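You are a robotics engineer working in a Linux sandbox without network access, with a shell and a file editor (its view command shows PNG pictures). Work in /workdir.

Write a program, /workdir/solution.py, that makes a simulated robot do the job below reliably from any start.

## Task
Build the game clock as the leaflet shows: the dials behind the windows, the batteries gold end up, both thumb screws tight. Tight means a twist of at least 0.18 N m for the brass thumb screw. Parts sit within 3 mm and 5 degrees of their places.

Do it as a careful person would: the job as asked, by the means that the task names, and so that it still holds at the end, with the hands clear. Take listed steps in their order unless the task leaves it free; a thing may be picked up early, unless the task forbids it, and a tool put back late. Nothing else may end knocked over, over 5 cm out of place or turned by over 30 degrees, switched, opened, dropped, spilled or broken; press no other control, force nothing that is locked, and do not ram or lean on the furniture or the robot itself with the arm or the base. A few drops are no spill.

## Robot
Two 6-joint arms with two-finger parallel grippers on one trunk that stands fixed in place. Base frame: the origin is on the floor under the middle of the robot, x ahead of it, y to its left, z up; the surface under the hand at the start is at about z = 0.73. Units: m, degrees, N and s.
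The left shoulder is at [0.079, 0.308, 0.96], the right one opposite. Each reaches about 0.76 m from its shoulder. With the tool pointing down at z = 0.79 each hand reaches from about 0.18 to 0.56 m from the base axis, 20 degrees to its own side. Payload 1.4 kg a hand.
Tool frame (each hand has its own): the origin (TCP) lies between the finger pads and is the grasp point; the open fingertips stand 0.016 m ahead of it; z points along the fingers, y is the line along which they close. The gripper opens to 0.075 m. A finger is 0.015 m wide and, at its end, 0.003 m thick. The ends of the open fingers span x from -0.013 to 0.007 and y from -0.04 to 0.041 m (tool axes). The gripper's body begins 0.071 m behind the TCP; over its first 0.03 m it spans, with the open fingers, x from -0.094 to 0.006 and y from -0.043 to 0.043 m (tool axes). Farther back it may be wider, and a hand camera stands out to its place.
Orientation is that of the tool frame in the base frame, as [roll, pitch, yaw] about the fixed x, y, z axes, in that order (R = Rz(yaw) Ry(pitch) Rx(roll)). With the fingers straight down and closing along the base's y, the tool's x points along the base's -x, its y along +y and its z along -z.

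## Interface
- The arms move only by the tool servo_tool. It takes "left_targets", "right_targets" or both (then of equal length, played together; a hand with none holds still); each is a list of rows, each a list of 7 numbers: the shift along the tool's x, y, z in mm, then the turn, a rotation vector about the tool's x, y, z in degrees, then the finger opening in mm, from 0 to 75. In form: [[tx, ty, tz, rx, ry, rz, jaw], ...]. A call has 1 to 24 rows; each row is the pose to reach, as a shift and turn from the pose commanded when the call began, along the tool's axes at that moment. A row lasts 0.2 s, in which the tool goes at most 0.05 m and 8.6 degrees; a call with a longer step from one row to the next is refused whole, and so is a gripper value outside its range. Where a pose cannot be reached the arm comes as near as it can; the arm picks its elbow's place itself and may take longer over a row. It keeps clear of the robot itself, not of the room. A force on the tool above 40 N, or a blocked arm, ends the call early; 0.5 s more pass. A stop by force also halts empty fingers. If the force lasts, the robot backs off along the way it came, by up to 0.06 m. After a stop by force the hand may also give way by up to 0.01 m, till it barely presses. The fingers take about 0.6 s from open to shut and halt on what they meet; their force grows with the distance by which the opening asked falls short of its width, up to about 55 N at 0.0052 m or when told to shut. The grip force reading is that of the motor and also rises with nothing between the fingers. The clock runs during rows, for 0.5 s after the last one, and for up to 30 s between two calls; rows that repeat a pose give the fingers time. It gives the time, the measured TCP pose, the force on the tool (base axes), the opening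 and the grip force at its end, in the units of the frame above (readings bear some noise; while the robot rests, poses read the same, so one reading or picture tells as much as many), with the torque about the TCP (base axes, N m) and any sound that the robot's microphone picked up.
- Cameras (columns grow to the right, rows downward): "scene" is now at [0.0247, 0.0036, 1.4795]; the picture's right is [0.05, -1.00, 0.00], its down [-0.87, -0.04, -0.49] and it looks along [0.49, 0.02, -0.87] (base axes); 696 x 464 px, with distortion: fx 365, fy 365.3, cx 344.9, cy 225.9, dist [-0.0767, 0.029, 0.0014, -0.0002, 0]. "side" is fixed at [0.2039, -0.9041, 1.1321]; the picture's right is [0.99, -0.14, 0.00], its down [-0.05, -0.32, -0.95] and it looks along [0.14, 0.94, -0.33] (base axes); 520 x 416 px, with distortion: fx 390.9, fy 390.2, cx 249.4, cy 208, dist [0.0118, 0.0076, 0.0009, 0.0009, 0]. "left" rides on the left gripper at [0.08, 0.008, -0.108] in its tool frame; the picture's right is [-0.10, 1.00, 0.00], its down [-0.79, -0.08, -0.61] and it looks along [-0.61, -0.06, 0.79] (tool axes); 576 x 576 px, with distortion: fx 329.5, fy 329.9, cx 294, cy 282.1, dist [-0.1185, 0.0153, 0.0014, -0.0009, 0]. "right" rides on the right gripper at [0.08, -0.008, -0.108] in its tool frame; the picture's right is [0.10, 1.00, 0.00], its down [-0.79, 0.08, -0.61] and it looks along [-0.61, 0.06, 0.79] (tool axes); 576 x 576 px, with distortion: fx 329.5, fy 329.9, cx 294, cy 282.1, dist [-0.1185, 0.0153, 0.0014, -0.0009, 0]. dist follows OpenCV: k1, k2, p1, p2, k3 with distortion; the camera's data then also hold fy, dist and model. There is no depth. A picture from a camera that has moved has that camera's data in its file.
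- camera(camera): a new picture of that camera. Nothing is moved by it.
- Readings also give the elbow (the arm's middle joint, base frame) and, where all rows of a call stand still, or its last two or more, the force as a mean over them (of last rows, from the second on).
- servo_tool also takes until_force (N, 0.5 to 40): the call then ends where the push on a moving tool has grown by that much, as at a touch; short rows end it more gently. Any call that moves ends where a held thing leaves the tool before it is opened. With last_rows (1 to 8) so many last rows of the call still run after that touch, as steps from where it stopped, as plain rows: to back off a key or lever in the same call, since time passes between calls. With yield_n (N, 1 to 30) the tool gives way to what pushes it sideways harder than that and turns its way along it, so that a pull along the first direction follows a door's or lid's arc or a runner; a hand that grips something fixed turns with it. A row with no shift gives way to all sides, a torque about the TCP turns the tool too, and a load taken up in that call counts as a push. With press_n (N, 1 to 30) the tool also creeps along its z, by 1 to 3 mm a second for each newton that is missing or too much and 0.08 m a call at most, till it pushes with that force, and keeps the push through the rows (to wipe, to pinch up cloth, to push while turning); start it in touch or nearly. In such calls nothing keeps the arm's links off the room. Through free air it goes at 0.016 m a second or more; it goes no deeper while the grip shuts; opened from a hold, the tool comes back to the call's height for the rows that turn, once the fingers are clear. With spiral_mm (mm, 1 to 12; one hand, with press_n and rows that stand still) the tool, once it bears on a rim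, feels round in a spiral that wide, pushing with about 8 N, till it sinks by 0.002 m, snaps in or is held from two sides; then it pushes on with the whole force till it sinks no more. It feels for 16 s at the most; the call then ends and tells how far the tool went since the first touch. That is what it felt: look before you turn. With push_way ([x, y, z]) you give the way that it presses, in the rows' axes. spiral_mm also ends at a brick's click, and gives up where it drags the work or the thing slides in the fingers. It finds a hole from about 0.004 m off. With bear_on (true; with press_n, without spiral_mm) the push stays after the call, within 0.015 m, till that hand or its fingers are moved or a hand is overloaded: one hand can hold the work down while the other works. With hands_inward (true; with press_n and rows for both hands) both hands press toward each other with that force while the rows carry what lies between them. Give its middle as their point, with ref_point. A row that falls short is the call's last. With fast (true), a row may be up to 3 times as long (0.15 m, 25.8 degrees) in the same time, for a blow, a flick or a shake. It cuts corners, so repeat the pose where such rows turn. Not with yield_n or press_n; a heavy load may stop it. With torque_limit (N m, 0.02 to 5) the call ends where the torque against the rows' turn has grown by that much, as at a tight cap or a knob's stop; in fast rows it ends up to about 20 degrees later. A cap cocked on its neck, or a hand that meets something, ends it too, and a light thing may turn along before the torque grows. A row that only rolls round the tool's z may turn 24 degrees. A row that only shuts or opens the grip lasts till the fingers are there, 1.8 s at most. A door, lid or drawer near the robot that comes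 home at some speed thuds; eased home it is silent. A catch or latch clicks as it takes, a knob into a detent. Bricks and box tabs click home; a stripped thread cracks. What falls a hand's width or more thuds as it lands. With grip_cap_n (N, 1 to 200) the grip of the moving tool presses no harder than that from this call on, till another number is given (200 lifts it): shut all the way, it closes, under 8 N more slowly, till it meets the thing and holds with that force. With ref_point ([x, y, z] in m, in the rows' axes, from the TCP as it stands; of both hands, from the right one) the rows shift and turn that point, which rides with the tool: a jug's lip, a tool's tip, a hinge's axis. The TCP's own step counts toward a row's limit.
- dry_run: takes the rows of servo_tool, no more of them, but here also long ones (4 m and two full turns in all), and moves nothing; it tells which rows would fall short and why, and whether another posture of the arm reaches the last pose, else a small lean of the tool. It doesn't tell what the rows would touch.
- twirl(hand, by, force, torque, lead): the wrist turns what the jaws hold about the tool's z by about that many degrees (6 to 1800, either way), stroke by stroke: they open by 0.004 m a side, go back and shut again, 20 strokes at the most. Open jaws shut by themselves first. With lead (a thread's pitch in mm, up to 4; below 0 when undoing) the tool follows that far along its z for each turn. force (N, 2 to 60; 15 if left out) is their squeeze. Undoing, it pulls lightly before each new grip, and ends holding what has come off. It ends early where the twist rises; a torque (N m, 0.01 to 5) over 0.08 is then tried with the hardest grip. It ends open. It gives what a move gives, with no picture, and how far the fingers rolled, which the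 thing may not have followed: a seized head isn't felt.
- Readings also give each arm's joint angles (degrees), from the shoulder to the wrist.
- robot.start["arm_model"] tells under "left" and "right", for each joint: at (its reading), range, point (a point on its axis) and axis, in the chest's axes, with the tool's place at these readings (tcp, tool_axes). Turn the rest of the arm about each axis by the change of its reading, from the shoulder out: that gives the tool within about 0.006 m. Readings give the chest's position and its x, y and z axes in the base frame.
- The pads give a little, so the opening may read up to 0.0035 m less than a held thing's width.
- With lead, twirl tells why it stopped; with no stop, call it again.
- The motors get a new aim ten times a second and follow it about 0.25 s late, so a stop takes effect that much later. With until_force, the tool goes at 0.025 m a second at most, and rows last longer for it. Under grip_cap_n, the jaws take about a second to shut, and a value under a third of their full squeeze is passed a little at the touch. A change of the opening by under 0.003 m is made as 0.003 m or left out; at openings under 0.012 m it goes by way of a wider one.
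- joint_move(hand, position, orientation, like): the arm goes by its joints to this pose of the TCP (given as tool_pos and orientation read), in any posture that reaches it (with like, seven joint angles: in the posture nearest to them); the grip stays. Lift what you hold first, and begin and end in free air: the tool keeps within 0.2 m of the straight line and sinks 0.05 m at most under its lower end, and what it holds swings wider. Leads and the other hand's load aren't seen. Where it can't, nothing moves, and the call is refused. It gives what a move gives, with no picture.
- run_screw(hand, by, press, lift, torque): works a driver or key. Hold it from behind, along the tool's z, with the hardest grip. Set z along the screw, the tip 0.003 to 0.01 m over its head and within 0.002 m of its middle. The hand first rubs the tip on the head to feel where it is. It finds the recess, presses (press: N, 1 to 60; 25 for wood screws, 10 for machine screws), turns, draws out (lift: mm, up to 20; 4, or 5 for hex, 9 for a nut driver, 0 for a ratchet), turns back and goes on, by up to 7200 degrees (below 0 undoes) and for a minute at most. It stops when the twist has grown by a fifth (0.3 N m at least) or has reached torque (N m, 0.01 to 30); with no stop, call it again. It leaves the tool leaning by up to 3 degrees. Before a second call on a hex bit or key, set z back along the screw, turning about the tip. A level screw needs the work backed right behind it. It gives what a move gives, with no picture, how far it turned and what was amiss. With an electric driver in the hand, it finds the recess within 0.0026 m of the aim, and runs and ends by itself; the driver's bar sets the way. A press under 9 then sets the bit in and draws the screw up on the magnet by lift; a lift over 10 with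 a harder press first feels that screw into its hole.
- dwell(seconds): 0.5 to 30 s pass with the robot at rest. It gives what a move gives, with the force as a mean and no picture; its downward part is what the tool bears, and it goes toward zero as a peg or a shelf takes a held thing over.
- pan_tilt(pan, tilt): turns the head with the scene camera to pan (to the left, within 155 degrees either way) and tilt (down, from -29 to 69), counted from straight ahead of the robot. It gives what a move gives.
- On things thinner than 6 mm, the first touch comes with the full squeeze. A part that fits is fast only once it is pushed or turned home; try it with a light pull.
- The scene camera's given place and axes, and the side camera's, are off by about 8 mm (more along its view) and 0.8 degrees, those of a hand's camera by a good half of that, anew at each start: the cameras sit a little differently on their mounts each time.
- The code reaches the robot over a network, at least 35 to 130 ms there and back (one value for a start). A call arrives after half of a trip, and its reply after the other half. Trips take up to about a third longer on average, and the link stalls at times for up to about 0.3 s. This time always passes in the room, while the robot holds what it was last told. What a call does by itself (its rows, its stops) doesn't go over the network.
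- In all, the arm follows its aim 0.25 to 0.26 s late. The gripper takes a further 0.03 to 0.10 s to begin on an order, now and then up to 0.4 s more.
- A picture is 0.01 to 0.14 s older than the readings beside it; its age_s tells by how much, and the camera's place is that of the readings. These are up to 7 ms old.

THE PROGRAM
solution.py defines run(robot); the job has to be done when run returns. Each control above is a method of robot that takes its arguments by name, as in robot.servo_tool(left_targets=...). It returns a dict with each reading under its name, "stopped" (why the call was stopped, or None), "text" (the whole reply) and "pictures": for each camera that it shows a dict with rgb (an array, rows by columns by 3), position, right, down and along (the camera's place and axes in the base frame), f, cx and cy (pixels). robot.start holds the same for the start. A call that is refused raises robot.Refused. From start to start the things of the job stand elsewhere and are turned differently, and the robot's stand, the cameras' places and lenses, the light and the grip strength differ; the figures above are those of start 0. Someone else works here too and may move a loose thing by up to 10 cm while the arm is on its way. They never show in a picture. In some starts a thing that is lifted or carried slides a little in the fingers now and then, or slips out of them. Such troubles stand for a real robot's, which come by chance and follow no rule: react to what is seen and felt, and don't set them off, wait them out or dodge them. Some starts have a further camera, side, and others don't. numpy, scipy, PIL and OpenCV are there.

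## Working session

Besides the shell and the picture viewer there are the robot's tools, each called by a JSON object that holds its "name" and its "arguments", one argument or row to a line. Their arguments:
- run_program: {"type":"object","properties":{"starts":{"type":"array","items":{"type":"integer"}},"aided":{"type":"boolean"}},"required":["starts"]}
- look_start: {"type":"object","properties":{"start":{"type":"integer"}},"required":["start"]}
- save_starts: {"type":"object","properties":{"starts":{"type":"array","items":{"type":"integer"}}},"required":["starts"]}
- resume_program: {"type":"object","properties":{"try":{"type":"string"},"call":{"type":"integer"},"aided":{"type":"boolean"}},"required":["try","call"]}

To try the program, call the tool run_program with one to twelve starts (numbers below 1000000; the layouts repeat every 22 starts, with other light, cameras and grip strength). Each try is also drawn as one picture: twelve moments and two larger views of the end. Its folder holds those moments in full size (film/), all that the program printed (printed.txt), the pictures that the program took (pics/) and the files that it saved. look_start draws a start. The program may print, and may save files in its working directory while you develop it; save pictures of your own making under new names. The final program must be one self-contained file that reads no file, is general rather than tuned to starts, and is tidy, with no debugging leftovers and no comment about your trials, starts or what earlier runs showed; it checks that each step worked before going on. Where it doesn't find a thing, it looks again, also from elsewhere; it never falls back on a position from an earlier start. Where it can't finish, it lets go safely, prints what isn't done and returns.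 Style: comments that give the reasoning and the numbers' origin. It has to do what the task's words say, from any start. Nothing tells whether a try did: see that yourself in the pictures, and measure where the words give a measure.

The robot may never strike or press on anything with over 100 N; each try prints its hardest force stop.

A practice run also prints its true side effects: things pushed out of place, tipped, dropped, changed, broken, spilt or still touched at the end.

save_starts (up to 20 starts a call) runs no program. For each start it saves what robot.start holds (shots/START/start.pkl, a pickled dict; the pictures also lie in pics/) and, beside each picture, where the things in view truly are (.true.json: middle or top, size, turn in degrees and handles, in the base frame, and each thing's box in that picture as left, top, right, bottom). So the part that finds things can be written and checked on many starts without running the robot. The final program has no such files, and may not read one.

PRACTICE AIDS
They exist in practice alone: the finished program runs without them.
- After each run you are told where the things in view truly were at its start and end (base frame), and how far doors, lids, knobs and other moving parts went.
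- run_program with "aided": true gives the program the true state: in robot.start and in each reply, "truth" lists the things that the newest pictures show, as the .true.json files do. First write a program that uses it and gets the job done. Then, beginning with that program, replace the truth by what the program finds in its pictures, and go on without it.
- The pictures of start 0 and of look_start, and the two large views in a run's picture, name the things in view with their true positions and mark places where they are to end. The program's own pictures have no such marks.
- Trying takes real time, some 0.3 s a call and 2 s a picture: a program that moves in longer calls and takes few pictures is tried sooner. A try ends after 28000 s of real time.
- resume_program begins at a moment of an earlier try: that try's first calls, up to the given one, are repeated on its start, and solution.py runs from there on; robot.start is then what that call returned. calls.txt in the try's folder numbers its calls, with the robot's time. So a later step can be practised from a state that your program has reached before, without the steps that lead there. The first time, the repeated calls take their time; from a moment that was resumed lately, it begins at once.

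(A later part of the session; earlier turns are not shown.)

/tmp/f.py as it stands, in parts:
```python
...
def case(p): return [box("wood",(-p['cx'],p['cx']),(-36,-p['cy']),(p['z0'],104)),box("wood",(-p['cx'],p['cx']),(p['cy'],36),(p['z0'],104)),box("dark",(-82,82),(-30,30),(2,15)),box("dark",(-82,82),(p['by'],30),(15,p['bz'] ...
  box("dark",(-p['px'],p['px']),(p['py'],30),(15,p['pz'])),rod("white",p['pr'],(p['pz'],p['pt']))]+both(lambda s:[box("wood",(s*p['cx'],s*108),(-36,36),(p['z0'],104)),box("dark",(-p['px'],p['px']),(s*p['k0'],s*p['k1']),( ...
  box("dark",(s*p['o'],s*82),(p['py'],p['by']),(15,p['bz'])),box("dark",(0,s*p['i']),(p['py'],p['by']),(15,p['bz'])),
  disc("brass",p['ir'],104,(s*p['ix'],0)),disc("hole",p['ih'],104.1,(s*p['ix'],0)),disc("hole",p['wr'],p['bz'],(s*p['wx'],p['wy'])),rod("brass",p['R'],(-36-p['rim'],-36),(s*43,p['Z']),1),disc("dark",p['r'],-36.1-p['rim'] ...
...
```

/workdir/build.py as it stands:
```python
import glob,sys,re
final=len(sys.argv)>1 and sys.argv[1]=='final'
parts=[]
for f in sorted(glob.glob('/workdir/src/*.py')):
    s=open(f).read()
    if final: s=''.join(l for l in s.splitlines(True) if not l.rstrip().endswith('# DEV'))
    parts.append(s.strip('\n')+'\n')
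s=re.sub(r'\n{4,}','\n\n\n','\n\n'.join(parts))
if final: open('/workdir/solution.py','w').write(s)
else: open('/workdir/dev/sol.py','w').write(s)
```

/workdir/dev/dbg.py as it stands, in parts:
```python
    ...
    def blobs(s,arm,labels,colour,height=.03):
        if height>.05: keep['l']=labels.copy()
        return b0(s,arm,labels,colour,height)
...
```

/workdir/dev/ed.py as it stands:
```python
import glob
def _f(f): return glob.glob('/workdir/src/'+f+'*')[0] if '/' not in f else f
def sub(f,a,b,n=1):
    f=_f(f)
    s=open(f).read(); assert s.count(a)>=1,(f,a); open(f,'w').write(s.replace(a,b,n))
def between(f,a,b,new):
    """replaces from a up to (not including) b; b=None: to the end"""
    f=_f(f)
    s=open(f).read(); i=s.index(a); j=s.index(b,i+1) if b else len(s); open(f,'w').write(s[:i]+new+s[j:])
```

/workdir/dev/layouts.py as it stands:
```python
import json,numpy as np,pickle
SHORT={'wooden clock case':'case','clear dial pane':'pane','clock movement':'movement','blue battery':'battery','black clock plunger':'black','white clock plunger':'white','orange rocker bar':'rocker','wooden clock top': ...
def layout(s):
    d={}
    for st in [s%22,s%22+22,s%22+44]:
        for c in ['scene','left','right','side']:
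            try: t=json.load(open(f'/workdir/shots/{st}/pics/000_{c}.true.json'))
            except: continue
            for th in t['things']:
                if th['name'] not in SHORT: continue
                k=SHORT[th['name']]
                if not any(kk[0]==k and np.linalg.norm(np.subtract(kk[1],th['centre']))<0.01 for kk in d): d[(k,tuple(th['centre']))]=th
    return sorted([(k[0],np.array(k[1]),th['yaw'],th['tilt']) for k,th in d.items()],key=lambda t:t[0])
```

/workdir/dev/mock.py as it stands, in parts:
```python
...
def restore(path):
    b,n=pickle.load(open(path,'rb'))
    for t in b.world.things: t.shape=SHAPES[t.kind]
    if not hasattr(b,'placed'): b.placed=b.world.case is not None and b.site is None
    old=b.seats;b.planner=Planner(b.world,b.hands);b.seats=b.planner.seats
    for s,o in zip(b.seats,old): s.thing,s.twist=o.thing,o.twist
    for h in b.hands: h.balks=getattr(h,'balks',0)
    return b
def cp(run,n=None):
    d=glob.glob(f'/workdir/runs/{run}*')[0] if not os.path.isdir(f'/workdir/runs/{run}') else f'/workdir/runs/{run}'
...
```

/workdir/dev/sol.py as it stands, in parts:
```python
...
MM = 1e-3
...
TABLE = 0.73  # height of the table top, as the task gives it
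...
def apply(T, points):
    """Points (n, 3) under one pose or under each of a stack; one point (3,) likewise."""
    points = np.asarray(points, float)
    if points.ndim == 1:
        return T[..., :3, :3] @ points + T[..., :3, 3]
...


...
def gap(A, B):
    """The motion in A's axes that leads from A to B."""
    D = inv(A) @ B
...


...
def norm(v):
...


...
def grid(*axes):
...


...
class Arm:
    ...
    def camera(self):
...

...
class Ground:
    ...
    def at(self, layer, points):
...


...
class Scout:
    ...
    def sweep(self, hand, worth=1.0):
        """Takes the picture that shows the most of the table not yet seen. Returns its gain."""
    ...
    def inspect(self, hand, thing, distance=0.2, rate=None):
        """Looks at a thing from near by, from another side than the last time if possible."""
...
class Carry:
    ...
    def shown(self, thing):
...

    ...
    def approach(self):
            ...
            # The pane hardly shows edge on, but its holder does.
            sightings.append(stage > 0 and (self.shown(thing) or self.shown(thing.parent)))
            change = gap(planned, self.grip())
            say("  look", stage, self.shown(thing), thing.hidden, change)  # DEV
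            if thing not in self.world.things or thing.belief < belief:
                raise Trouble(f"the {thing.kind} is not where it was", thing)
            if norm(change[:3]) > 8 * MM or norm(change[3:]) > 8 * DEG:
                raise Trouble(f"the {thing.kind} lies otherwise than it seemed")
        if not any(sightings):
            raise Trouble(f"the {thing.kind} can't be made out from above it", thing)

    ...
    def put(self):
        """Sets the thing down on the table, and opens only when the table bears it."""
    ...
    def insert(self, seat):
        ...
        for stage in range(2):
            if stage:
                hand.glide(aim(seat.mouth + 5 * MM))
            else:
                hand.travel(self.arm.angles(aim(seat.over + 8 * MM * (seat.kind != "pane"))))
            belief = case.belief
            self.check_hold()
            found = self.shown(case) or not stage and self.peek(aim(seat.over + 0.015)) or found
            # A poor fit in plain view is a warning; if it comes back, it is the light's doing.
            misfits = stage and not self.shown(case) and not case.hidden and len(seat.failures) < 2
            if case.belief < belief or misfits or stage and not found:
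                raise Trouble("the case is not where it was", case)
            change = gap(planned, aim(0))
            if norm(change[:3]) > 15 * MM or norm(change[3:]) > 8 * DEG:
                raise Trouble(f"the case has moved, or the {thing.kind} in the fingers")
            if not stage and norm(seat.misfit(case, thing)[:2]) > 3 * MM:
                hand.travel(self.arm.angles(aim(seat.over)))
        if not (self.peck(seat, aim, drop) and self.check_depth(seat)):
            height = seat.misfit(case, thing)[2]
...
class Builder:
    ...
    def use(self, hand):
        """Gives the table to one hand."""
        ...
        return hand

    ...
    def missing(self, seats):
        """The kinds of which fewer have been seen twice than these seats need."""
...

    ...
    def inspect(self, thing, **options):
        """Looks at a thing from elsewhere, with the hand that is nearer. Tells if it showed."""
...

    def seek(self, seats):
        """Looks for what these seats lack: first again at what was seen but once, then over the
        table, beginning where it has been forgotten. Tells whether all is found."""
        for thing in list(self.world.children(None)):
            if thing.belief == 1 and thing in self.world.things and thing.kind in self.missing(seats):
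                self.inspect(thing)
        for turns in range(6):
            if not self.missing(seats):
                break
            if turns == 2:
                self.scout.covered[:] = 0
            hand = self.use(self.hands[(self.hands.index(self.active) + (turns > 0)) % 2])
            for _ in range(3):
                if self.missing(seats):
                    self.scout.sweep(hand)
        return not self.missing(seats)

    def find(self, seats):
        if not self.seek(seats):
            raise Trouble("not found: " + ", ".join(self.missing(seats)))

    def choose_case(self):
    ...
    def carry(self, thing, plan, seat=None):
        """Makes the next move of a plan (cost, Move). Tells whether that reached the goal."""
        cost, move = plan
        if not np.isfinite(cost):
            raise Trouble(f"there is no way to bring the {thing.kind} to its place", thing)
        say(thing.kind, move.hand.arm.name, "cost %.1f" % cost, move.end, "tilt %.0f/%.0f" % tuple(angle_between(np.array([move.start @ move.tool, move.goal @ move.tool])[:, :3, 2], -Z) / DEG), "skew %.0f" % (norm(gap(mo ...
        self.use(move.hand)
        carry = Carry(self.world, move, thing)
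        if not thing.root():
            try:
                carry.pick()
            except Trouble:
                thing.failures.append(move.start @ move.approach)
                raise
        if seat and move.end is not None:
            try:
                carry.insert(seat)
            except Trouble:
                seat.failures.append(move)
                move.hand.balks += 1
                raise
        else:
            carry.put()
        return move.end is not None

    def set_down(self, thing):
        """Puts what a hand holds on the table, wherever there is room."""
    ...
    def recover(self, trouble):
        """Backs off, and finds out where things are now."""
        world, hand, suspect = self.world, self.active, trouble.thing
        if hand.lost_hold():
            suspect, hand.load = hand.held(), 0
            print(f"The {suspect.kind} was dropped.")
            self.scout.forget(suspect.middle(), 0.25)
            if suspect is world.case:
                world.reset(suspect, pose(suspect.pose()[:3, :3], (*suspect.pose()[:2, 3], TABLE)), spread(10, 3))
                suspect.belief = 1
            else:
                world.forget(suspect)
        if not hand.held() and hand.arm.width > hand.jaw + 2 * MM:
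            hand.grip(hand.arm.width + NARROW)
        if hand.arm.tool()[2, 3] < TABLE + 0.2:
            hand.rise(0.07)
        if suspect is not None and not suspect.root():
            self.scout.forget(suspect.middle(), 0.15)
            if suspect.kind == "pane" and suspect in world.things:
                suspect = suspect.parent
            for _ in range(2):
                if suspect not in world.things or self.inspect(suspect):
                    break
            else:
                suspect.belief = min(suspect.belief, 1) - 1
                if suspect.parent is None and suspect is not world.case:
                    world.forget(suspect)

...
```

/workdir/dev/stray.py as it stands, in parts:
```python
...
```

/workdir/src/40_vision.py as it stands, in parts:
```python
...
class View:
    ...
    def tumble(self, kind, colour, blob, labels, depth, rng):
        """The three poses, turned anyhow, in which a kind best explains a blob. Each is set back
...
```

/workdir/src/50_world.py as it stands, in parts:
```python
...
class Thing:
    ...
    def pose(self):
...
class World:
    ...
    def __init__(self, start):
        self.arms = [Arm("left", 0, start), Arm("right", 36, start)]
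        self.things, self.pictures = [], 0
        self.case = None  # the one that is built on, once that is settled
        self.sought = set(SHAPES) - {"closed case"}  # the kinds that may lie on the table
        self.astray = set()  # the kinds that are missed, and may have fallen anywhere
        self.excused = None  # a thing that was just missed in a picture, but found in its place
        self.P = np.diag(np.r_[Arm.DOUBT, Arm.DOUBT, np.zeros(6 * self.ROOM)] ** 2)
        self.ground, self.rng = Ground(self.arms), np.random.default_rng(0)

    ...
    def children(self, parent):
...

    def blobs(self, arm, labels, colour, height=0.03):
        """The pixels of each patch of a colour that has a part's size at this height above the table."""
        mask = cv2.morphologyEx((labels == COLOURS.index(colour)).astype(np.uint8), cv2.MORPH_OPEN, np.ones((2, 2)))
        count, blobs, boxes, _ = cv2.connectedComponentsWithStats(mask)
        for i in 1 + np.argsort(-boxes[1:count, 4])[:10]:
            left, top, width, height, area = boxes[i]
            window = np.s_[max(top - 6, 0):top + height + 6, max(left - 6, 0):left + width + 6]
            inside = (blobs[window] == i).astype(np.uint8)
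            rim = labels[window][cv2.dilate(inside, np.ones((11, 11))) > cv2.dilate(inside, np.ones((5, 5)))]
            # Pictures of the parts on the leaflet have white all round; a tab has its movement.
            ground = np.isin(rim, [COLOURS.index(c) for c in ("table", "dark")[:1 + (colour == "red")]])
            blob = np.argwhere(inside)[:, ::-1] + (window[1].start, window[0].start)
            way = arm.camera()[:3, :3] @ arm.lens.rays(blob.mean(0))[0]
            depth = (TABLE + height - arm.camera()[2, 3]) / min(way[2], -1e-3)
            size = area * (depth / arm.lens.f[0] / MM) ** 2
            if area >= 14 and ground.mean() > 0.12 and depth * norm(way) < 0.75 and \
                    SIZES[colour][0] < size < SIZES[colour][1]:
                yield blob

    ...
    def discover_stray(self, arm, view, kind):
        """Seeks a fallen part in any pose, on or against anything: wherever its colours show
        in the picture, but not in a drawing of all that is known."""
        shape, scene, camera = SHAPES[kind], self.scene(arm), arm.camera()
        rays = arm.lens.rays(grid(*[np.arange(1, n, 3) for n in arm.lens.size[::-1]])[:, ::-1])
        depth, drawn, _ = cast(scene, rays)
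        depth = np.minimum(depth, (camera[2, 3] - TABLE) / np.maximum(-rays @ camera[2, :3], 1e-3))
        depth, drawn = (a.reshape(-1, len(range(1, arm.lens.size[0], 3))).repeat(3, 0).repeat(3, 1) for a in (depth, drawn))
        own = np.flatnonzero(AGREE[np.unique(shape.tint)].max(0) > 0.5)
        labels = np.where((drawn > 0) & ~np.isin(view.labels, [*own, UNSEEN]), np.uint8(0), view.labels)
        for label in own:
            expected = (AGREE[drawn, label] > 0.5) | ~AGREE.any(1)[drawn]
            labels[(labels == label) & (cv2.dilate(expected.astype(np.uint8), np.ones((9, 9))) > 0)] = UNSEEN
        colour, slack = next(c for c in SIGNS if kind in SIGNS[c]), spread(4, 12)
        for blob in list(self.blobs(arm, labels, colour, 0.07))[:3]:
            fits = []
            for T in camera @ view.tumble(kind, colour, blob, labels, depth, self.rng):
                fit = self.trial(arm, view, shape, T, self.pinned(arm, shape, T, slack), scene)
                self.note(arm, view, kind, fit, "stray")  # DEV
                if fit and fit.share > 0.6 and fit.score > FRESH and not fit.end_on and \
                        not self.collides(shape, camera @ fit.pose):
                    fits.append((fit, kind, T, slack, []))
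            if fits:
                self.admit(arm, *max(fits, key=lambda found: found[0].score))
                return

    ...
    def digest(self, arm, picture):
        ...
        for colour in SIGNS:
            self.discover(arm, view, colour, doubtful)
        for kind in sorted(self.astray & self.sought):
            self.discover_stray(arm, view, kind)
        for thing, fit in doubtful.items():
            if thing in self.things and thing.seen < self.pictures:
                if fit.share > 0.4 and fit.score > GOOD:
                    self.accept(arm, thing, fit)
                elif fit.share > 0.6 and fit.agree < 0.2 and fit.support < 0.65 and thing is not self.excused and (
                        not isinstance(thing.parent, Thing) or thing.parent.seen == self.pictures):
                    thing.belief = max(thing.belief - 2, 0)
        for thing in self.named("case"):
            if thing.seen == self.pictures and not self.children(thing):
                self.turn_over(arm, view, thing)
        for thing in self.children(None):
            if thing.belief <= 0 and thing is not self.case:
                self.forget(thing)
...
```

```bash
cd /workdir/dev; python - <<'E'
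from ed import *
sub('50','def blobs(self, arm, labels, colour, height=0.03):','def blobs(self, arm, labels, colour, level=0.03):')
sub('50','has a part\'s size at this height above the table.','has a part\'s size at this level above the table.')
sub('50','depth = (TABLE + height - arm.camera()[2, 3])','depth = (TABLE + level - arm.camera()[2, 3])')
E
cd ..; python build.py; cd dev; cat vw.py | head -60; python stray.py 033_start12 screw 210 262
```

```text
"""vw.py run idx... : re-digests logged looks from their snapshots. idx may be n or n:x0,y0,size (crop)"""
from rr import *
def looks(run): return [x for x in load(run) if x[0]=='look']
def redo(x,log=True):
    w=World.__new__(World);w.arms,w.things,P,w.pictures,w.case,w.sought=pickle.loads(x[4]);arms,things=w.arms,w.things
    for t in things: t.shape=SHAPES[t.kind]
    w.P=np.zeros((72+240,)*2);w.P[:len(P),:len(P)]=P;w.ground=Ground(arms);w.rng=np.random.default_rng(0);w.excused=None;w.astray=set(os.environ.get('ASTRAY','').split(','))
    if log: w.note=lambda arm,view,k,f,tag:f and print('     %s %s sc %.2f sup %.2f ag %.2f sp %.2f sh %.2f'%(k,tag,f.score,f.support,f.agree,f.spill,f.share),f.motion/np.repeat((MM,DEG),3))
    a=w.arms[x[1]=='right'];p=pic(x[2]);return w,a,w.digest(a,p),p
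def tile(ims,n=3):
    ims=ims+[0*ims[0]]*(-len(ims)%n) if len(ims)>n else ims
    return np.vstack([np.hstack(ims[i:i+n]) for i in range(0,len(ims),n)])
if __name__=='__main__':
    L=looks(sys.argv[1]);print(len(L),'looks');ims=[];raw='raw' in sys.argv;quiet='q' in sys.argv
    for s in sys.argv[2:]:
        if s in('raw','q'): continue
        i,*c=s.split(':');print('look',i);w,a,v,p=redo(L[int(i)],not quiet)
        x0,y0,n=map(int,c[0].split(',')) if c else (0,0,576);k=576/n
        im=cv2.resize(bright(p['rgb'],v.exposure),None,fx=k,fy=k,interpolation=cv2.INTER_CUBIC) if raw else draw(w,a,v,p['rgb'],k)
        ims.append(cv2.resize(im[int(y0*k):int(y0*k)+(576 if c else 480),int(x0*k):int(x0*k)+576],(576,576 if c else 480)))
    save('a',tile(ims))
214 0.72 0.77 0.61 [([409.0, 25.0, 853.0], [-0.74, 0.65, -0.17])] 0.6s
215 0.44 0.37 0.41 [] 0.5s
216 0.80 0.76 0.85 [([412.0, 24.0, 852.0], [-0.67, 0.69, -0.28])] 0.4s
217 0.06 0.06 0.01 0.36 0.37 0.27 0.14 0.18 0.10 [] 1.0s
218 0.02 -0.04 0.42 [] 0.5s
219 0.87 0.73 0.43 [([408.0, 25.0, 852.0], [-0.71, 0.7, -0.03])] 0.5s
222 0.81 0.81 0.88 [([410.0, 24.0, 849.0], [-0.71, 0.69, -0.15])] 0.5s
223 0.88 0.92 0.89 [([409.0, 25.0, 853.0], [-0.71, 0.7, -0.05])] 0.6s
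225 0.73 0.74 0.65 [([409.0, 24.0, 856.0], [-0.7, 0.69, -0.2])] 0.5s
229 0.32 0.43 [] 0.7s
231 0.47 0.55 0.70 [] 0.5s
243 0.87 0.71 0.65 [([409.0, 24.0, 852.0], [-0.72, 0.69, -0.11])] 0.3s
245 -0.21 -0.20 -0.19 [] 0.4s
246 0.89 0.89 0.85 [([409.0, 25.0, 854.0], [-0.7, 0.71, -0.1])] 0.6s
252 0.51 0.47 0.62 [] 0.5s
254 0.57 0.46 0.48 [] 0.7s
259 0.60 0.59 0.56 [] 0.5s
261 0.56 0.61 0.59 [] 0.6s
```

```bash
cd /workdir/dev; python stray.py 033_start21 screw 130 175; echo; python stray.py 033_start17 movement 54 100; tail -30 ../runs/033_start21/printed.txt | cut -c1-200; ls ../runs/033_start21 | grep -v '^c[0-9]'
```

```text
130 0.80 0.82 0.83 [([460.0, 208.0, 858.0], [0.31, 0.94, 0.16])] 0.6s
131 0.41 0.51 0.62 [] 0.5s
132 0.59 0.46 0.65 [] 0.5s
133 0.82 0.80 0.82 [([461.0, 206.0, 853.0], [0.26, 0.96, -0.08])] 0.4s
134 0.83 0.48 0.83 [([460.0, 207.0, 853.0], [0.23, 0.97, -0.02])] 0.4s
135 0.25 0.24 0.28 [] 0.4s
136 -0.32 -0.34 -0.20 [] 0.4s
137 -0.27 -0.50 -0.44 [] 0.4s
144 -0.26 -0.42 -0.51 [] 0.4s
145 0.78 0.84 0.79 [([460.0, 207.0, 853.0], [0.2, 0.98, 0.03])] 0.4s
148 -0.31 -0.31 -0.31 [] 0.4s
149 -0.21 -0.23 -0.28 [] 0.4s
150 -0.24 -0.22 -0.23 [] 0.6s
151 0.30 0.36 0.47 0.38 0.35 0.35 [] 0.8s
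154 0.15 0.34 0.26 [] 0.5s
158 -0.34 -0.19 -0.20 [] 0.5s
159 -0.31 -0.29 -0.43 [] 0.4s
161 0.67 0.76 0.81 [([461.0, 207.0, 851.0], [0.31, 0.9, -0.32])] 0.5s
163 -0.25 -0.27 -0.29 [] 0.4s
164 -0.29 -0.27 -0.30 [] 0.5s
166 0.97 0.97 0.94 [([460.0, 206.0, 853.0], [0.26, 0.96, -0.14])] 0.6s

55 0.83 0.42 0.59 [([431.0, -269.0, 772.0], [0.87, -0.19, -0.46])] 0.8s
56 0.15 0.09 0.23 [] 0.9s
58 0.79 0.18 0.18 [([485.0, -707.0, 767.0], [0.02, -0.5, 0.87])] 1.1s
60 0.86 0.91 0.89 [([429.0, -270.0, 769.0], [0.87, -0.19, -0.46])] 1.1s
67 0.53 0.31 0.54 0.22 -0.00 0.41 0.62 0.70 0.11 [] 1.5s
68 0.33 0.38 0.53 0.08 0.07 0.08 0.06 0.17 -0.06 [] 1.9s
71 0.19 0.13 0.16 0.19 0.05 0.10 0.25 0.28 0.15 [] 1.3s
72 0.69 0.51 0.60 0.55 0.73 0.07 [([427.0, -712.0, 768.0], [0.03, -0.37, 0.93])] 1.2s
77 -0.07 -0.01 0.11 0.07 0.17 0.42 0.06 0.05 0.21 [] 1.6s
79 0.17 0.15 0.26 0.23 0.18 0.47 0.36 0.62 0.46 [] 1.4s
82 0.85 0.77 0.75 [([433.0, -268.0, 773.0], [0.91, -0.16, -0.38])] 1.1s
87 0.09 0.06 0.15 0.13 0.04 0.14 0.19 0.25 0.21 [] 1.6s
96 0.77 0.91 0.84 [([430.0, -271.0, 766.0], [0.99, -0.07, -0.13])] 1.1s
97 0.32 0.43 0.46 [] 0.9s
2x the screw lies otherwise than it seemed. | 1x the screw is not in its seat. | 10x not found: screw. | 1x Giving up on the screw (part 11).
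calls.txt
film
film.png
log.txt
pics
printed.txt
rec.pkl
solution.py
```

```bash
cd /workdir/dev; ASTRAY=movement python vw.py 033_start17 58 72 60 96 q; python - <<'E'
from layouts import *
import inspect
for t in layout(17): print(t if not isinstance(t,dict) else {k:t[k] for k in list(t)[:4]})
E
```

```text
252 looks
look 58
look 72
look 60
look 96
('battery', array([0.471, 0.388, 0.755]), 146.0, 0)
('battery', array([ 0.423, -0.365,  0.755]), 25.0, 0)
('black', array([0.336, 0.423, 0.75 ]), 140.0, 0)
('case', array([ 0.522, -0.059,  0.782]), -82.0, 0)
('holder', array([ 0.36 , -0.33 ,  0.741]), -90.0, 0)
('holder', array([0.36 , 0.27 , 0.741]), -90.0, 0)
('movement', array([0.486, 0.175, 0.768]), 131.0, 0)
('movement', array([ 0.615, -0.223,  0.768]), 14.0, 0)
('pane', array([0.601, 0.211, 0.778]), -117.0, 1)
('rest', array([ 0.395, -0.03 ,  0.736]), -90.0, 0)
('rocker', array([ 0.641, -0.113,  0.734]), 86.0, 0)
('screw', array([0.412, 0.109, 0.739]), 156.0, 66)
('screw', array([ 0.447, -0.449,  0.739]), 41.0, 66)
('top', array([ 0.569, -0.354,  0.745]), -169.0, 0)
('white', array([ 0.443, -0.227,  0.75 ]), 120.0, 0)
```

View /workdir/v/a.png

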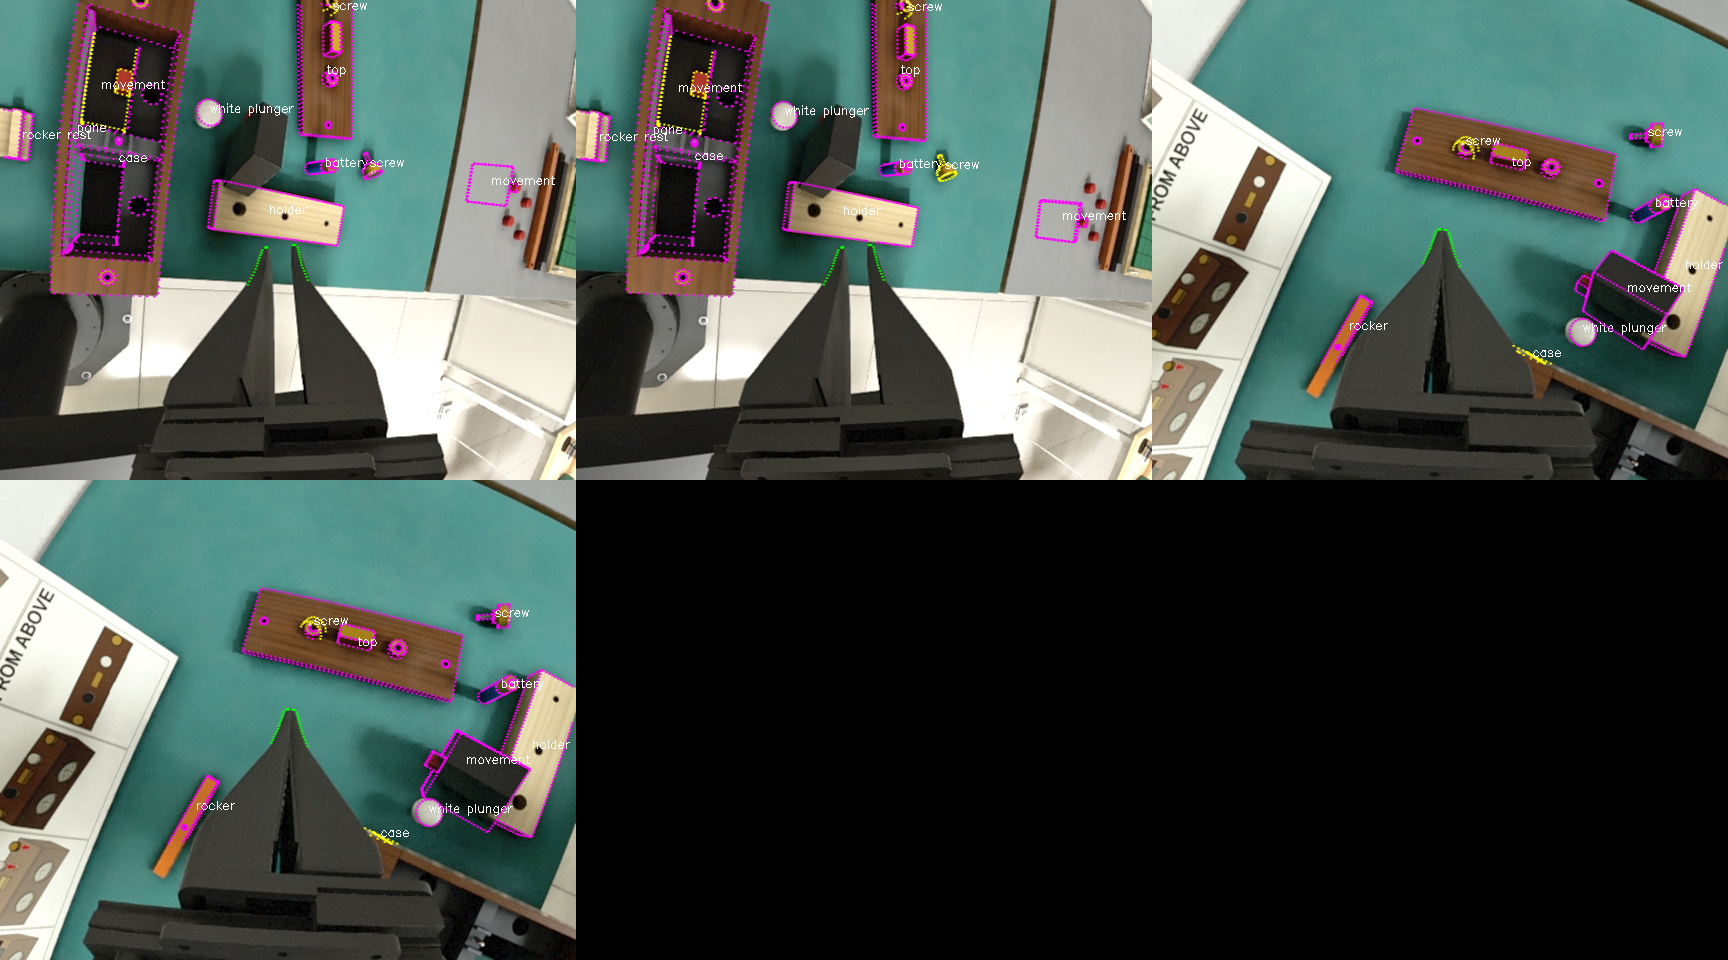

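```bash
cd /workdir; cat src/55_ground.py src/00_head.py src/10_geometry.py; cat dev/why.py; sed -n 1,138p src/30_shapes.py
```

```text
class Ground:
    """A map of the table in 1 cm cells: where its top was seen, and where something unknown."""
    CELL, CORNER, SIZE = 0.01, np.array([-0.2, -1.2]), (140, 240)

    def __init__(self, arms):
        cells = self.CORNER + grid(*map(np.arange, self.SIZE)) * self.CELL
        self.points = np.c_[cells, np.full(len(cells), TABLE)]
        self.reach = np.min([norm(cells - arm.base[:2, 3]) for arm in arms], 0).reshape(self.SIZE)
        self.bare, self.strange, self.under = np.zeros((3, *self.SIZE), np.uint8)
        # Where the arms stand at the start, and round their feet, there is no wall.
        self.stood = np.zeros(self.SIZE, bool)
        for arm in arms:
            for centre, radius in [*zip(*arm_spheres(arm.frames())), (arm.base[:3, 3], 0.15),
                                   (arm.camera()[:3, 3], 0.02), (arm.tool()[:3, 3], 0.04)]:
                self.stood |= (norm(cells - centre[:2]) < radius + 0.02).reshape(self.SIZE)
        self.settle()

    def record(self, labels, lens, camera, things):
        """labels: a picture's, with the known things blanked. things: those just seen."""
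        seen = apply(inv(camera), self.points)
        label = np.where(norm(seen) < 0.8, lookup(labels, lens.project(seen)), UNSEEN).reshape(self.SIZE)
        self.bare |= label == COLOURS.index("table")
        self.strange += (label != COLOURS.index("table")) & (label != UNSEEN) & (self.strange < 2)
        for thing in things:
            cells = (apply(thing.pose(), thing.shape.body)[:, 1::-1] - self.CORNER[::-1]) / self.CELL
            cv2.fillConvexPoly(self.under, cv2.convexHull(cells.round().astype(np.int32)), 1)
        self.settle()

    def settle(self):
        """Works out how far each cell lies inside the table, from walls and from the unknown.

        A room is convex, so there is no wall within the hull of all that is known to be free.
        The leaflet stands behind the parts, 0.3 m high. So beyond the near half metre, a low
        hand keeps to where table or a part was seen, or to gaps in that under 9 cm wide.
        """
        def hull(mask):
            filled = np.zeros(self.SIZE, np.uint8)
            if mask.any():
                cv2.fillConvexPoly(filled, cv2.convexHull(cv2.findNonZero(mask)), 1)
            return filled

        def opened(mask, size):
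            return cv2.morphologyEx(mask.astype(np.uint8), cv2.MORPH_OPEN, np.ones((size, size)))

        top, unknown = hull(opened(self.bare, 3)), 1 - (self.bare | self.under)
        tall = cv2.dilate(opened(unknown, 9), np.ones((5, 5))) & unknown & (self.reach > 0.52)
        self.inside, self.room, self.free, self.apart = (
            cv2.distanceTransform(a, cv2.DIST_L2, 5) * self.CELL - self.CELL
            for a in (top, hull(top | self.stood), 1 - tall, 1 - opened(unknown, 3)))

    def at(self, layer, points):
        return lookup(layer, (points[..., 1::-1] - self.CORNER[::-1]) / self.CELL)
"""Build the game clock with two soft arms and their hand cameras.

The arms' readings are degrees off and their joints stick, so nothing is done blind:

* every part has a solid model that is fitted to the edges in the hand cameras' pictures;
* one Kalman filter holds the poses of all parts together with the errors of both arms;
* grips and paths are searched against those models;
* a part is put into its hole by light, measured pecks, and is looked at afterwards.

Lengths are in metres and angles in radians, except in the part drawings (mm).
"""
import cv2
import numpy as np
from scipy.spatial.transform import Rotation

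MM = 1e-3
DEG = np.pi / 180
TABLE = 0.73  # height of the table top, as the task gives it
X, Y, Z = np.eye(3)


def say(*a):  # DEV
    print(*[np.round(x / np.repeat((MM, DEG), 3), 1).tolist() if getattr(x, 'shape', 0) == (6,) else x for x in a])  # DEV


class Trouble(Exception):
    """A step did not work; the caller looks again, at this thing above all, and tries anew."""

    def __init__(self, message, thing=None):
        super().__init__(message)
        self.thing = thing


class Stopped(Trouble):
    """A move ended early."""
# ------------------------------------------------------------------------------- geometry
# A pose is a 4 x 4 matrix; a small motion is (shift, rotation vector). Most take stacks.

def turn(vector):
    vector = np.asarray(vector, float)
    return Rotation.from_rotvec(vector.reshape(-1, 3)).as_matrix().reshape(vector.shape + (3,))


def about(axis, angle):
    return turn(np.multiply.outer(angle, axis))


def pose(R=np.eye(3), p=(0, 0, 0)):
    T = np.zeros(np.broadcast_shapes(np.shape(R)[:-2], np.shape(p)[:-1]) + (4, 4))
    T[..., :3, :3], T[..., :3, 3], T[..., 3, 3] = R, p, 1
    return T


def shifted(T, shift):
    return pose(T[..., :3, :3], T[..., :3, 3] + shift)


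def inv(T):
    R = np.swapaxes(T[..., :3, :3], -1, -2)
    return pose(R, -(R @ T[..., :3, 3:])[..., 0])


def apply(T, points):
    """Points (n, 3) under one pose or under each of a stack; one point (3,) likewise."""
    points = np.asarray(points, float)
    if points.ndim == 1:
        return T[..., :3, :3] @ points + T[..., :3, 3]
    return points @ np.swapaxes(T[..., :3, :3], -1, -2) + T[..., None, :3, 3]


def nudge(motion):
    return pose(turn(motion[..., 3:]), motion[..., :3])


def gap(A, B):
    """The motion in A's axes that leads from A to B."""
    D = inv(A) @ B
    return np.concatenate([D[..., :3, 3], Rotation.from_matrix(D[..., :3, :3]).as_rotvec()], -1)


def adjoint(T):
    """Carries a small motion from the axes of T into those of its parent."""
    R = T[:3, :3]
    return np.block([[R, np.cross(T[:3, 3], R.T).T], [np.zeros((3, 3)), R]])


def norm(v):
    return np.sqrt(np.sum(np.square(v), -1))


def unit(v):
    return v / (norm(v)[..., None] + 1e-12)


def angle_between(a, b):
    return np.arctan2(norm(np.cross(a, b)), np.sum(np.multiply(a, b), -1))


def swing(a, b):
    """The least rotation that takes direction a to direction b."""
    return about(unit(np.cross(a, b)), angle_between(a, b))


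def spread(shift, rotation):
    """Covariance of a small motion from standard deviations in mm and degrees."""
    return np.diag(np.r_[np.broadcast_to(shift, 3) * MM, np.broadcast_to(rotation, 3) * DEG] ** 2)


def grid(*axes):
    return np.stack(np.meshgrid(*axes, indexing="ij"), -1).reshape(-1, len(axes))
"""why.py run[:call] kind : why a thing has no grip"""
from mock import *
def why(b,t,gone=()):
    p=b.planner;g=p.grips[t.kind];poses=alike(t.kind,t.pose());tools=poses[:,None]@g.approach
    ok=workable(tools);T=tools[ok];W=np.broadcast_to(g.opening,ok.shape)[ok];st=p.strain(T)
    print(t.kind,np.round(t.middle()*1000),'axis',np.round(t.pose()[:3,2],2),'workable',ok.sum(),'reach',np.isfinite(st).sum(0))
    for h,hand in enumerate(b.hands):
        s=np.isfinite(st[:,h])
        if not s.any(): continue
        q=hand.arm.angles(T[s]);base=hand.clearance(q,W[s],scene=[],cap=.012,alone=True)
        pts,rad=hand.spheres(hand.arm,q,W[s])
        D={o.kind+'%d'%i:nearest(pts,rad,[(o.shape,o.pose())],.012) for i,o in enumerate(b.world.things) if o is not t and o.kind not in gone}
        tot=np.min([base]+list(D.values()),0)
        for i in np.argsort(-tot)[:4]:
            print('  ',hand.arm.name,'tilt %.0f close.z %.2f base %.1f'%(angle_between(T[s][i,:3,2],-Z)/DEG,T[s][i,2,1],base[i]*1000),{k:round(v[i]*1000,1) for k,v in D.items() if v[i]<.005})
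if __name__=='__main__':
    r,*n=sys.argv[1].split(':');b=restore(cp(r,*map(int,n)))
    for t in b.world.things:
        if t.kind==sys.argv[2]: why(b,t,sys.argv[3:])
        elif t.kind in('holder',): print(t.kind,np.round(t.middle()*1000),np.round(t.pose()[:3,0],2))
# --------------------------------------------------------------------------------- shapes

# Colours as a white-balanced hand camera shows them when the table's green reads 85.
PAINT = {"table": (37, 85, 85), "wood": (72, 40, 23), "pine": (170, 155, 120),
         "brass": (125, 98, 18), "orange": (145, 58, 17), "red": (135, 30, 30),
         "blue": (9, 29, 80), "dark": (24, 25, 28), "white": (178, 180, 180),
         "hole": (5, 5, 5), "steel": (45, 62, 62), "thread": (120, 120, 115), "slot": (95, 80, 60),
         "glass": (120, 135, 140), "bezel": (70, 80, 15)}
COLOURS = list(PAINT)
UNSEEN = len(COLOURS)  # the label of pixels that tell nothing
# Seen this nearly end on, a round part's side mirrors the table and its head hides its shank.
END_ON = 25 * DEG


def box(colour, x, y, z, solid=True):
    span = np.sort([x, y, z], 1) * MM
    return span.mean(1), np.diff(span)[:, 0] / 2, (0, 1, 2), False, COLOURS.index(colour), solid


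def rod(colour, radius, span, at=(0, 0), axis=2, solid=True):
    """A cylinder along z or y. Its numbers are kept in an order that puts the axis last."""
    return (np.r_[at, np.mean(span)] * MM, np.array([radius, radius, np.ptp(span) / 2]) * MM,
            (0, 1, 2) if axis == 2 else (0, 2, 1), True, COLOURS.index(colour), solid)


def disc(colour, radius, level, at=(0, 0), axis=2):
    """A hole or a ring, drawn as a film on the face that lies at this level."""
    return rod(colour, radius, (level - 0.1, level + 0.1), at, axis, solid=False)


class Shape:
    """A union of boxes and cylinders."""

    def __init__(self, pieces):
        self.centre, self.half, self.order, self.round, self.colour, self.solid = map(
            np.array, zip(*pieces))
        self.back = np.argsort(self.order, 1)
        every = np.arange(len(pieces))
        self.corners = np.stack([self.place(every, c) for c in grid(*[(-1, 1)] * 3)], 1)
        self.low, self.high = self.corners.min((0, 1)), self.corners.max((0, 1))
        self.middle, self.radius = (self.low + self.high) / 2, norm(self.high - self.low) / 2
        self.skin, self.normal, self.tint, self.area = self.surface(self.radius / 9)
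        self.body = self.surface(max(self.radius / 7, 3 * MM), rims=True)[0]

    def place(self, piece, u):
        """Points of pieces, from coordinates that run from -1 to 1 across each."""
        return np.take_along_axis(self.centre[piece] + self.half[piece] * u, self.back[piece], -1)

    def surface(self, step, rims=False):
        """Points on the outside, with their normals, colours and the area each stands for."""
        piece, spots, normals, areas = [], [], [], []
        for i, half in enumerate(self.half):
            counts = np.maximum(np.round(2 * half / step), 1).astype(int)
            ticks = [np.linspace(-1, 1, n + 1) if rims else (np.arange(n) + 0.5) * 2 / n - 1
                     for n in counts]
            cell = 2 * half / counts
            faces = []
            for k in (2,) if self.round[i] else range(3):
                for side in (-1, 1):
                    u = grid(*ticks[:k], [side], *ticks[k + 1:])
                    u = u[norm(u[:, :2]) <= 1] if self.round[i] else u
                    faces.append((u, np.eye(3)[k] * side + 0 * u, cell.prod() / cell[k]))
            if self.round[i]:
                n = max(8, 3 * counts[0])
                a, z = grid(np.arange(n) * 2 * np.pi / n, ticks[2]).T
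                u = np.c_[np.cos(a), np.sin(a), z]
                faces.append((u, u * (1, 1, 0), 2 * np.pi * half[0] / n * cell[2]))
            for u, normal, area in faces:
                piece += [i] * len(u)
                areas += [area] * len(u)
                spots.append(u)
                normals.append(normal[:, self.back[i]])
        piece, normals = np.array(piece), np.vstack(normals)
        points = self.place(piece, np.vstack(spots))
        outside = self.distances(points + normals * 0.02 * MM).min(-1) > 0
        outside &= self.solid[piece] | (not rims)
        return points[outside], normals[outside], self.colour[piece][outside], np.array(areas)[outside]

    def end_rim(self, eye):
        """Of a round shape that is seen end on: the middle of the rim that shows. Else None."""
        way = unit(eye - self.middle)[2]
        if not self.round.all() or abs(way) < np.cos(END_ON):
            return None
        ends = self.corners[self.half[:, 0] == self.half[:, 0].max(), :, 2]
        return Z * (ends.max() if way > 0 else ends.min())

    def distances(self, points, pieces=slice(None)):
        """Signed distance of points from each piece (a lower bound near its edges)."""
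        half, rods = self.half[pieces], self.round[pieces]
        d = np.abs(points[..., self.order[pieces]] - self.centre[pieces])
        d[..., rods, 0] = d[..., rods, 1] = np.hypot(d[..., rods, 0], d[..., rods, 1])
        d -= half
        d[..., rods, 1] = -1
        return norm(np.maximum(d, 0)) + np.minimum(d.max(-1), 0)

    def distance(self, points):
        batches = np.array_split(points, len(points) // 4000 + 1)
        return np.concatenate([self.distances(batch, self.solid).min(-1) for batch in batches])

    def cast(self, eye, rays):
        """Where rays first meet the shape: their length, the colour and the kind of face."""
        start = (eye[self.order] - self.centre).astype(np.float32)
        way = rays.astype(np.float32)[:, self.order] + np.float32(1e-9)
        middle, across = -start / way, self.half.astype(np.float32) / np.abs(way)
        near, far = middle - across, middle + across
        r = self.round
        a = np.sum(way[:, r, :2] ** 2, -1)
        middle = -np.sum(way[:, r, :2] * start[r, :2], -1) / a
        miss = (way[:, r, 0] * start[r, 1] - way[:, r, 1] * start[r, 0]) ** 2 / a
        across = np.sqrt(np.maximum(self.half[r, 0] ** 2 - miss, 0) / a)
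        near[:, r, :2], far[:, r, :2] = (middle - across)[..., None], (middle + across)[..., None]
        length = near.max(-1)
        length[(length >= far.min(-1)) | (length <= 0)] = np.inf
        every, first = np.arange(len(rays)), length.argmin(1)
        return length[every, first], self.colour[first], self.order[first, near[every, first].argmax(-1)]

    def edges(self, eye, step):
        """Points along all edges and outlines: their piece, place in it and direction."""
        piece, spots, ways = [], [], []
        for i, half in enumerate(self.half):
            ticks = [(np.arange(n) + 0.5) * 2 / max(n, 1) - 1
                     for n in np.round(2 * half / step).astype(int)]
            if self.round[i]:
                n = max(10, int(2 * np.pi * half[0] / step))
                a, z = grid(np.arange(n) * 2 * np.pi / n, (-1, 1)).T
                rims = np.c_[np.cos(a), np.sin(a), z], np.c_[-np.sin(a), np.cos(a), 0 * z]
                x, y, _ = eye[self.order[i]] - self.centre[i]
                graze = np.arccos(min(1, half[0] / np.hypot(x, y)))
                a, z = grid(np.arctan2(y, x) + np.array([-graze, graze]), ticks[2]).T
                lines = [rims, (np.c_[np.cos(a), np.sin(a), z], Z)]
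            else:
                lines = [(grid(*[ticks[k] if j == k else (-1, 1) for j in range(3)]), np.eye(3)[k])
                         for k in range(3)]
            for u, way in lines:
                piece += [i] * len(u)
                spots.append(u)
                ways.append((way + 0 * u)[:, self.back[i]])
        return np.array(piece), np.vstack(spots), np.vstack(ways)
```

```bash
cd /workdir/dev; python - <<'E'
from ed import *
sub('50','''        self.excused = None  # a thing that was just missed in a picture, but found in its place''','''        self.excused = []  # things that were just missed in a picture, but then found in their place''')
sub('50','thing is not self.excused and (','thing not in self.excused and (')
sub('50','''        depth, drawn = (a.reshape(-1, len(range(1, arm.lens.size[0], 3))).repeat(3, 0).repeat(3, 1) for a in (depth, drawn))''',
'''        depth, drawn = (a.reshape(len(ticks[0]), -1).repeat(3, 0).repeat(3, 1) for a in (depth, drawn))''')
sub('50','''        rays = arm.lens.rays(grid(*[np.arange(1, n, 3) for n in arm.lens.size[::-1]])[:, ::-1])
''','''        ticks = [np.arange(1, n, 3) for n in arm.lens.size[::-1]]
        rays = arm.lens.rays(grid(*ticks)[:, ::-1])
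''')
sub('50','''            for T in camera @ view.tumble(kind, colour, blob, labels, depth, self.rng):
''','''            poses = camera @ view.tumble(kind, colour, blob, labels, depth, self.rng)
            for T in poses[self.ground.at(self.ground.inside, apply(poses, shape.middle)) >= 0]:
''')
between('85','    def seek(self, seats):','    def find(self','''    def seek(self, seats):
        """Looks for what these seats lack: again at all that was seen but once, and over the
        table, beginning where it has been forgotten. Tells whether all is found."""
        world, checked, sweeps = self.world, [], 0
        while (missing := self.missing(seats)) and sweeps < 18:
            world.astray = missing - {"case", "pane"}
            glimpsed = [t for t in world.children(None)
                        if t.belief == 1 and t.kind.removesuffix(" holder") in missing and t not in checked]
            if glimpsed and len(checked) < 8:
                checked.append(glimpsed[0])
                self.inspect(glimpsed[0])
                continue
            # The hands take turns of three pictures. After one turn each, all is looked at anew.
            if sweeps == 6:
                self.scout.covered[:] = 0
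            self.scout.sweep(self.use(self.hands[self.hands.index(self.active) - (sweeps % 3 == 0 < sweeps)]))
            sweeps += 1
        world.astray = set()
        return not missing

''')
between('85','''            for _ in range(2):
                if suspect not in world.things or self.inspect(suspect):''','''            else:
                suspect.belief = min''','''            before = suspect.pose()
            for _ in range(2):
                if suspect not in world.things or self.inspect(suspect):
                    if norm(gap(before, suspect.pose())[:3]) < 4 * MM:
                        world.excused = [suspect] + world.children(suspect)
                    break
''')
sub('85','''        world, hand, suspect = self.world, self.active, trouble.thing
''','''        world, hand, suspect = self.world, self.active, trouble.thing
        world.excused, world.astray = [], set()
''')
sub('85','''        else:
            carry.put()
''','''        else:
            carry.put()
        self.world.excused = []
''')
sub('80','''        if not any(sightings):''','''        if not any(sightings) and thing not in self.world.excused:''')
sub('80','''            # A poor fit in plain view is a warning; if it comes back, it is the light's doing.
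            misfits = stage and not self.shown(case) and not case.hidden and len(seat.failures) < 2
            if case.belief < belief or misfits or stage and not found:''','''            # A poor fit in plain view is a warning; if it comes back, it is the light's doing.
            misfits = not self.shown(case) and not case.hidden
            if case.belief < belief or stage and (misfits or not found) and case not in world.excused:''')
sub('./vw.py','w.excused=None','w.excused=[];w.ground.inside+=1')
for f in ('./mock.py','./rig.py'):
    sub(f,"    for h in b.hands: h.balks=getattr(h,'balks',0)\n","    for h in b.hands: h.balks=getattr(h,'balks',0)\n    b.world.astray=set();b.world.excused=getattr(b.world,'excused',None) or []\n")
E
cd ..; python build.py; cd dev; ls ../runs | tr '\n' ' '; for r in 033_start18 033_start14; do grep -n "==\|Trouble" ../runs/$r/log.txt | tail -22 | head -8; done
```

```text
026_start0 027_start0 028_start0 028_start3 028_start4 029_start0 029_start1 029_start10 029_start4 030_start10 031_start0 031_start1 031_start10 031_start4 032_start11 032_start12 032_start13 032_start14 032_start15 032_start2 032_start3 032_start5 032_start6 032_start7 032_start8 032_start9 033_start11 033_start12 033_start14 033_start16 033_start17 033_start18 033_start19 033_start20 033_start21 033_start3 033_start6 033_start9 241:Trouble: there is no way to bring the screw to its place.
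242:== the screw (part 11) | call 452 look 124 t 798 cpu 106
243:Trouble: there is no way to bring the screw to its place.
244:== the screw (part 11) | call 456 look 125 t 806 cpu 107
245:Trouble: there is no way to bring the screw to its place.
246:== the screw (part 11) | call 460 look 126 t 814 cpu 108
247:Trouble: there is no way to bring the screw to its place.
248:== the screw (part 11) | call 464 look 127 t 823 cpu 109
237:Trouble: there is no way to bring the screw to its place.
238:== the screw (part 11) | call 473 look 127 t 816 cpu 106
239:Trouble: there is no way to bring the screw to its place.
240:== the screw (part 11) | call 478 look 128 t 828 cpu 108
241:Trouble: there is no way to bring the screw to its place.
242:== the screw (part 11) | call 483 look 129 t 842 cpu 109
243:Trouble: there is no way to bring the screw to its place.
244:== the screw (part 11) | call 488 look 130 t 854 cpu 110
```

```bash
cd /workdir/dev; python why.py 033_start18:452 screw; python why.py 033_start14:473 screw;  grep -n "== the screw" ../runs/032_start8/log.txt | tail -2; grep -n "== the top" ../runs/032_start5/log.txt | tail -2; python why.py 033_start16 case; python why.py 033_start19 case;python why.py 033_start19 pane
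```

```text
holder [411. 233. 741.] [-0.03  1.    0.  ]
screw [378. -93. 849.] axis [ 0.   -0.01  1.  ] workable 720 reach [143 301]
   left tilt 10 close.z -0.01 base 12.0 {}
   left tilt 10 close.z -0.01 base 12.0 {}
   left tilt 20 close.z -0.01 base 12.0 {}
   left tilt 20 close.z -0.01 base 12.0 {}
   right tilt 0 close.z 0.00 base 12.0 {}
   right tilt 70 close.z 0.00 base 12.0 {}
   right tilt 0 close.z 0.00 base 12.0 {}
   right tilt 60 close.z 0.00 base 12.0 {}
holder [ 429. -368.  741.] [-0.03  1.   -0.  ]
screw [ 467. -354.  739.] axis [-0.04  0.9   0.43] workable 168 reach [  0 124]
   right tilt 15 close.z 0.23 base 8.7 {'holder5': np.float64(-6.2)}
   right tilt 15 close.z -0.23 base 8.8 {'holder5': np.float64(-6.3)}
   right tilt 14 close.z 0.23 base 9.1 {'holder5': np.float64(-6.3)}
   right tilt 14 close.z -0.23 base 9.0 {'holder5': np.float64(-6.3)}
holder [253. 322. 741.] [0. 1. 0.]
screw [ 382. -165.  849.] axis [ 0. -0.  1.] workable 720 reach [ 87 339]
   left tilt 70 close.z -0.00 base 12.0 {}
   left tilt 60 close.z -0.00 base 12.0 {}
   left tilt 60 close.z -0.00 base 12.0 {}
   left tilt 70 close.z -0.00 base 12.0 {}
   right tilt 10 close.z -0.00 base 12.0 {}
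   right tilt 0 close.z -0.00 base 12.0 {}
   right tilt 0 close.z -0.00 base 12.0 {}
   right tilt 10 close.z -0.00 base 12.0 {}
holder [ 252. -277.  741.] [ 0.  1. -0.]
screw [ 191. -197.  738.] axis [ 0.46 -0.77  0.44] workable 168 reach [ 4 60]
   left tilt 22 close.z -0.23 base -18.9 {'holder6': np.float64(2.3), 'closed case8': np.float64(0.7)}
   left tilt 22 close.z -0.23 base -19.1 {'holder6': np.float64(0.9), 'closed case8': np.float64(0.4)}
   left tilt 30 close.z -0.23 base -30.3 {'holder6': np.float64(3.1), 'closed case8': np.float64(-0.6)}
   left tilt 30 close.z -0.23 base -30.3 {'holder6': np.float64(3.1), 'closed case8': np.float64(-0.6)}
   right tilt 35 close.z 0.23 base 3.3 {'holder6': np.float64(-0.1)}
   right tilt 26 close.z 0.23 base -0.1 {'holder6': np.float64(-0.1), 'closed case8': np.float64(3.5)}
   right tilt 14 close.z -0.23 base 5.7 {'holder6': np.float64(-0.5)}
   right tilt 35 close.z 0.23 base 5.3 {'holder6': np.float64(-0.9)}
242:== the screw (part 11) | call 568 look 144 t 1007 cpu 107
244:== the screw (part 11) | call 572 look 145 t 1015 cpu 108
198:== the top (part 7) | call 338 look 85 t 635 cpu 110
202:== the top (part 7) | call 342 look 86 t 646 cpu 114
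holder [402. -86. 741.] [ 0.01  1.   -0.  ]
holder [411. 514. 741.] [-0.01 -1.   -0.  ]
case [630. 145. 783.] axis [0. 0. 1.] workable 112 reach [7 0]
   left tilt 60 close.z -0.00 base 12.0 {}
   left tilt 50 close.z -0.00 base 12.0 {}
   left tilt 40 close.z -0.00 base 12.0 {}
   left tilt 30 close.z -0.00 base 12.0 {}
holder [ 238. -131.  741.] [-0.7  -0.72 -0.  ]
holder [655. 299. 741.] [-0.7  -0.72 -0.  ]
case [ 633. -100.  783.] axis [-0.  0.  1.] workable 112 reach [0 6]
   right tilt 60 close.z -0.00 base 12.0 {}
   right tilt 50 close.z -0.00 base 12.0 {}
   right tilt 40 close.z -0.00 base 12.0 {}
   right tilt 60 close.z -0.00 base 12.0 {}
holder [ 238. -131.  741.] [-0.7  -0.72 -0.  ]
holder [655. 299. 741.] [-0.7  -0.72 -0.  ]
pane [804. 143. 778.] axis [-0.02  0.01  1.  ] workable 2304 reach [0 0]
```

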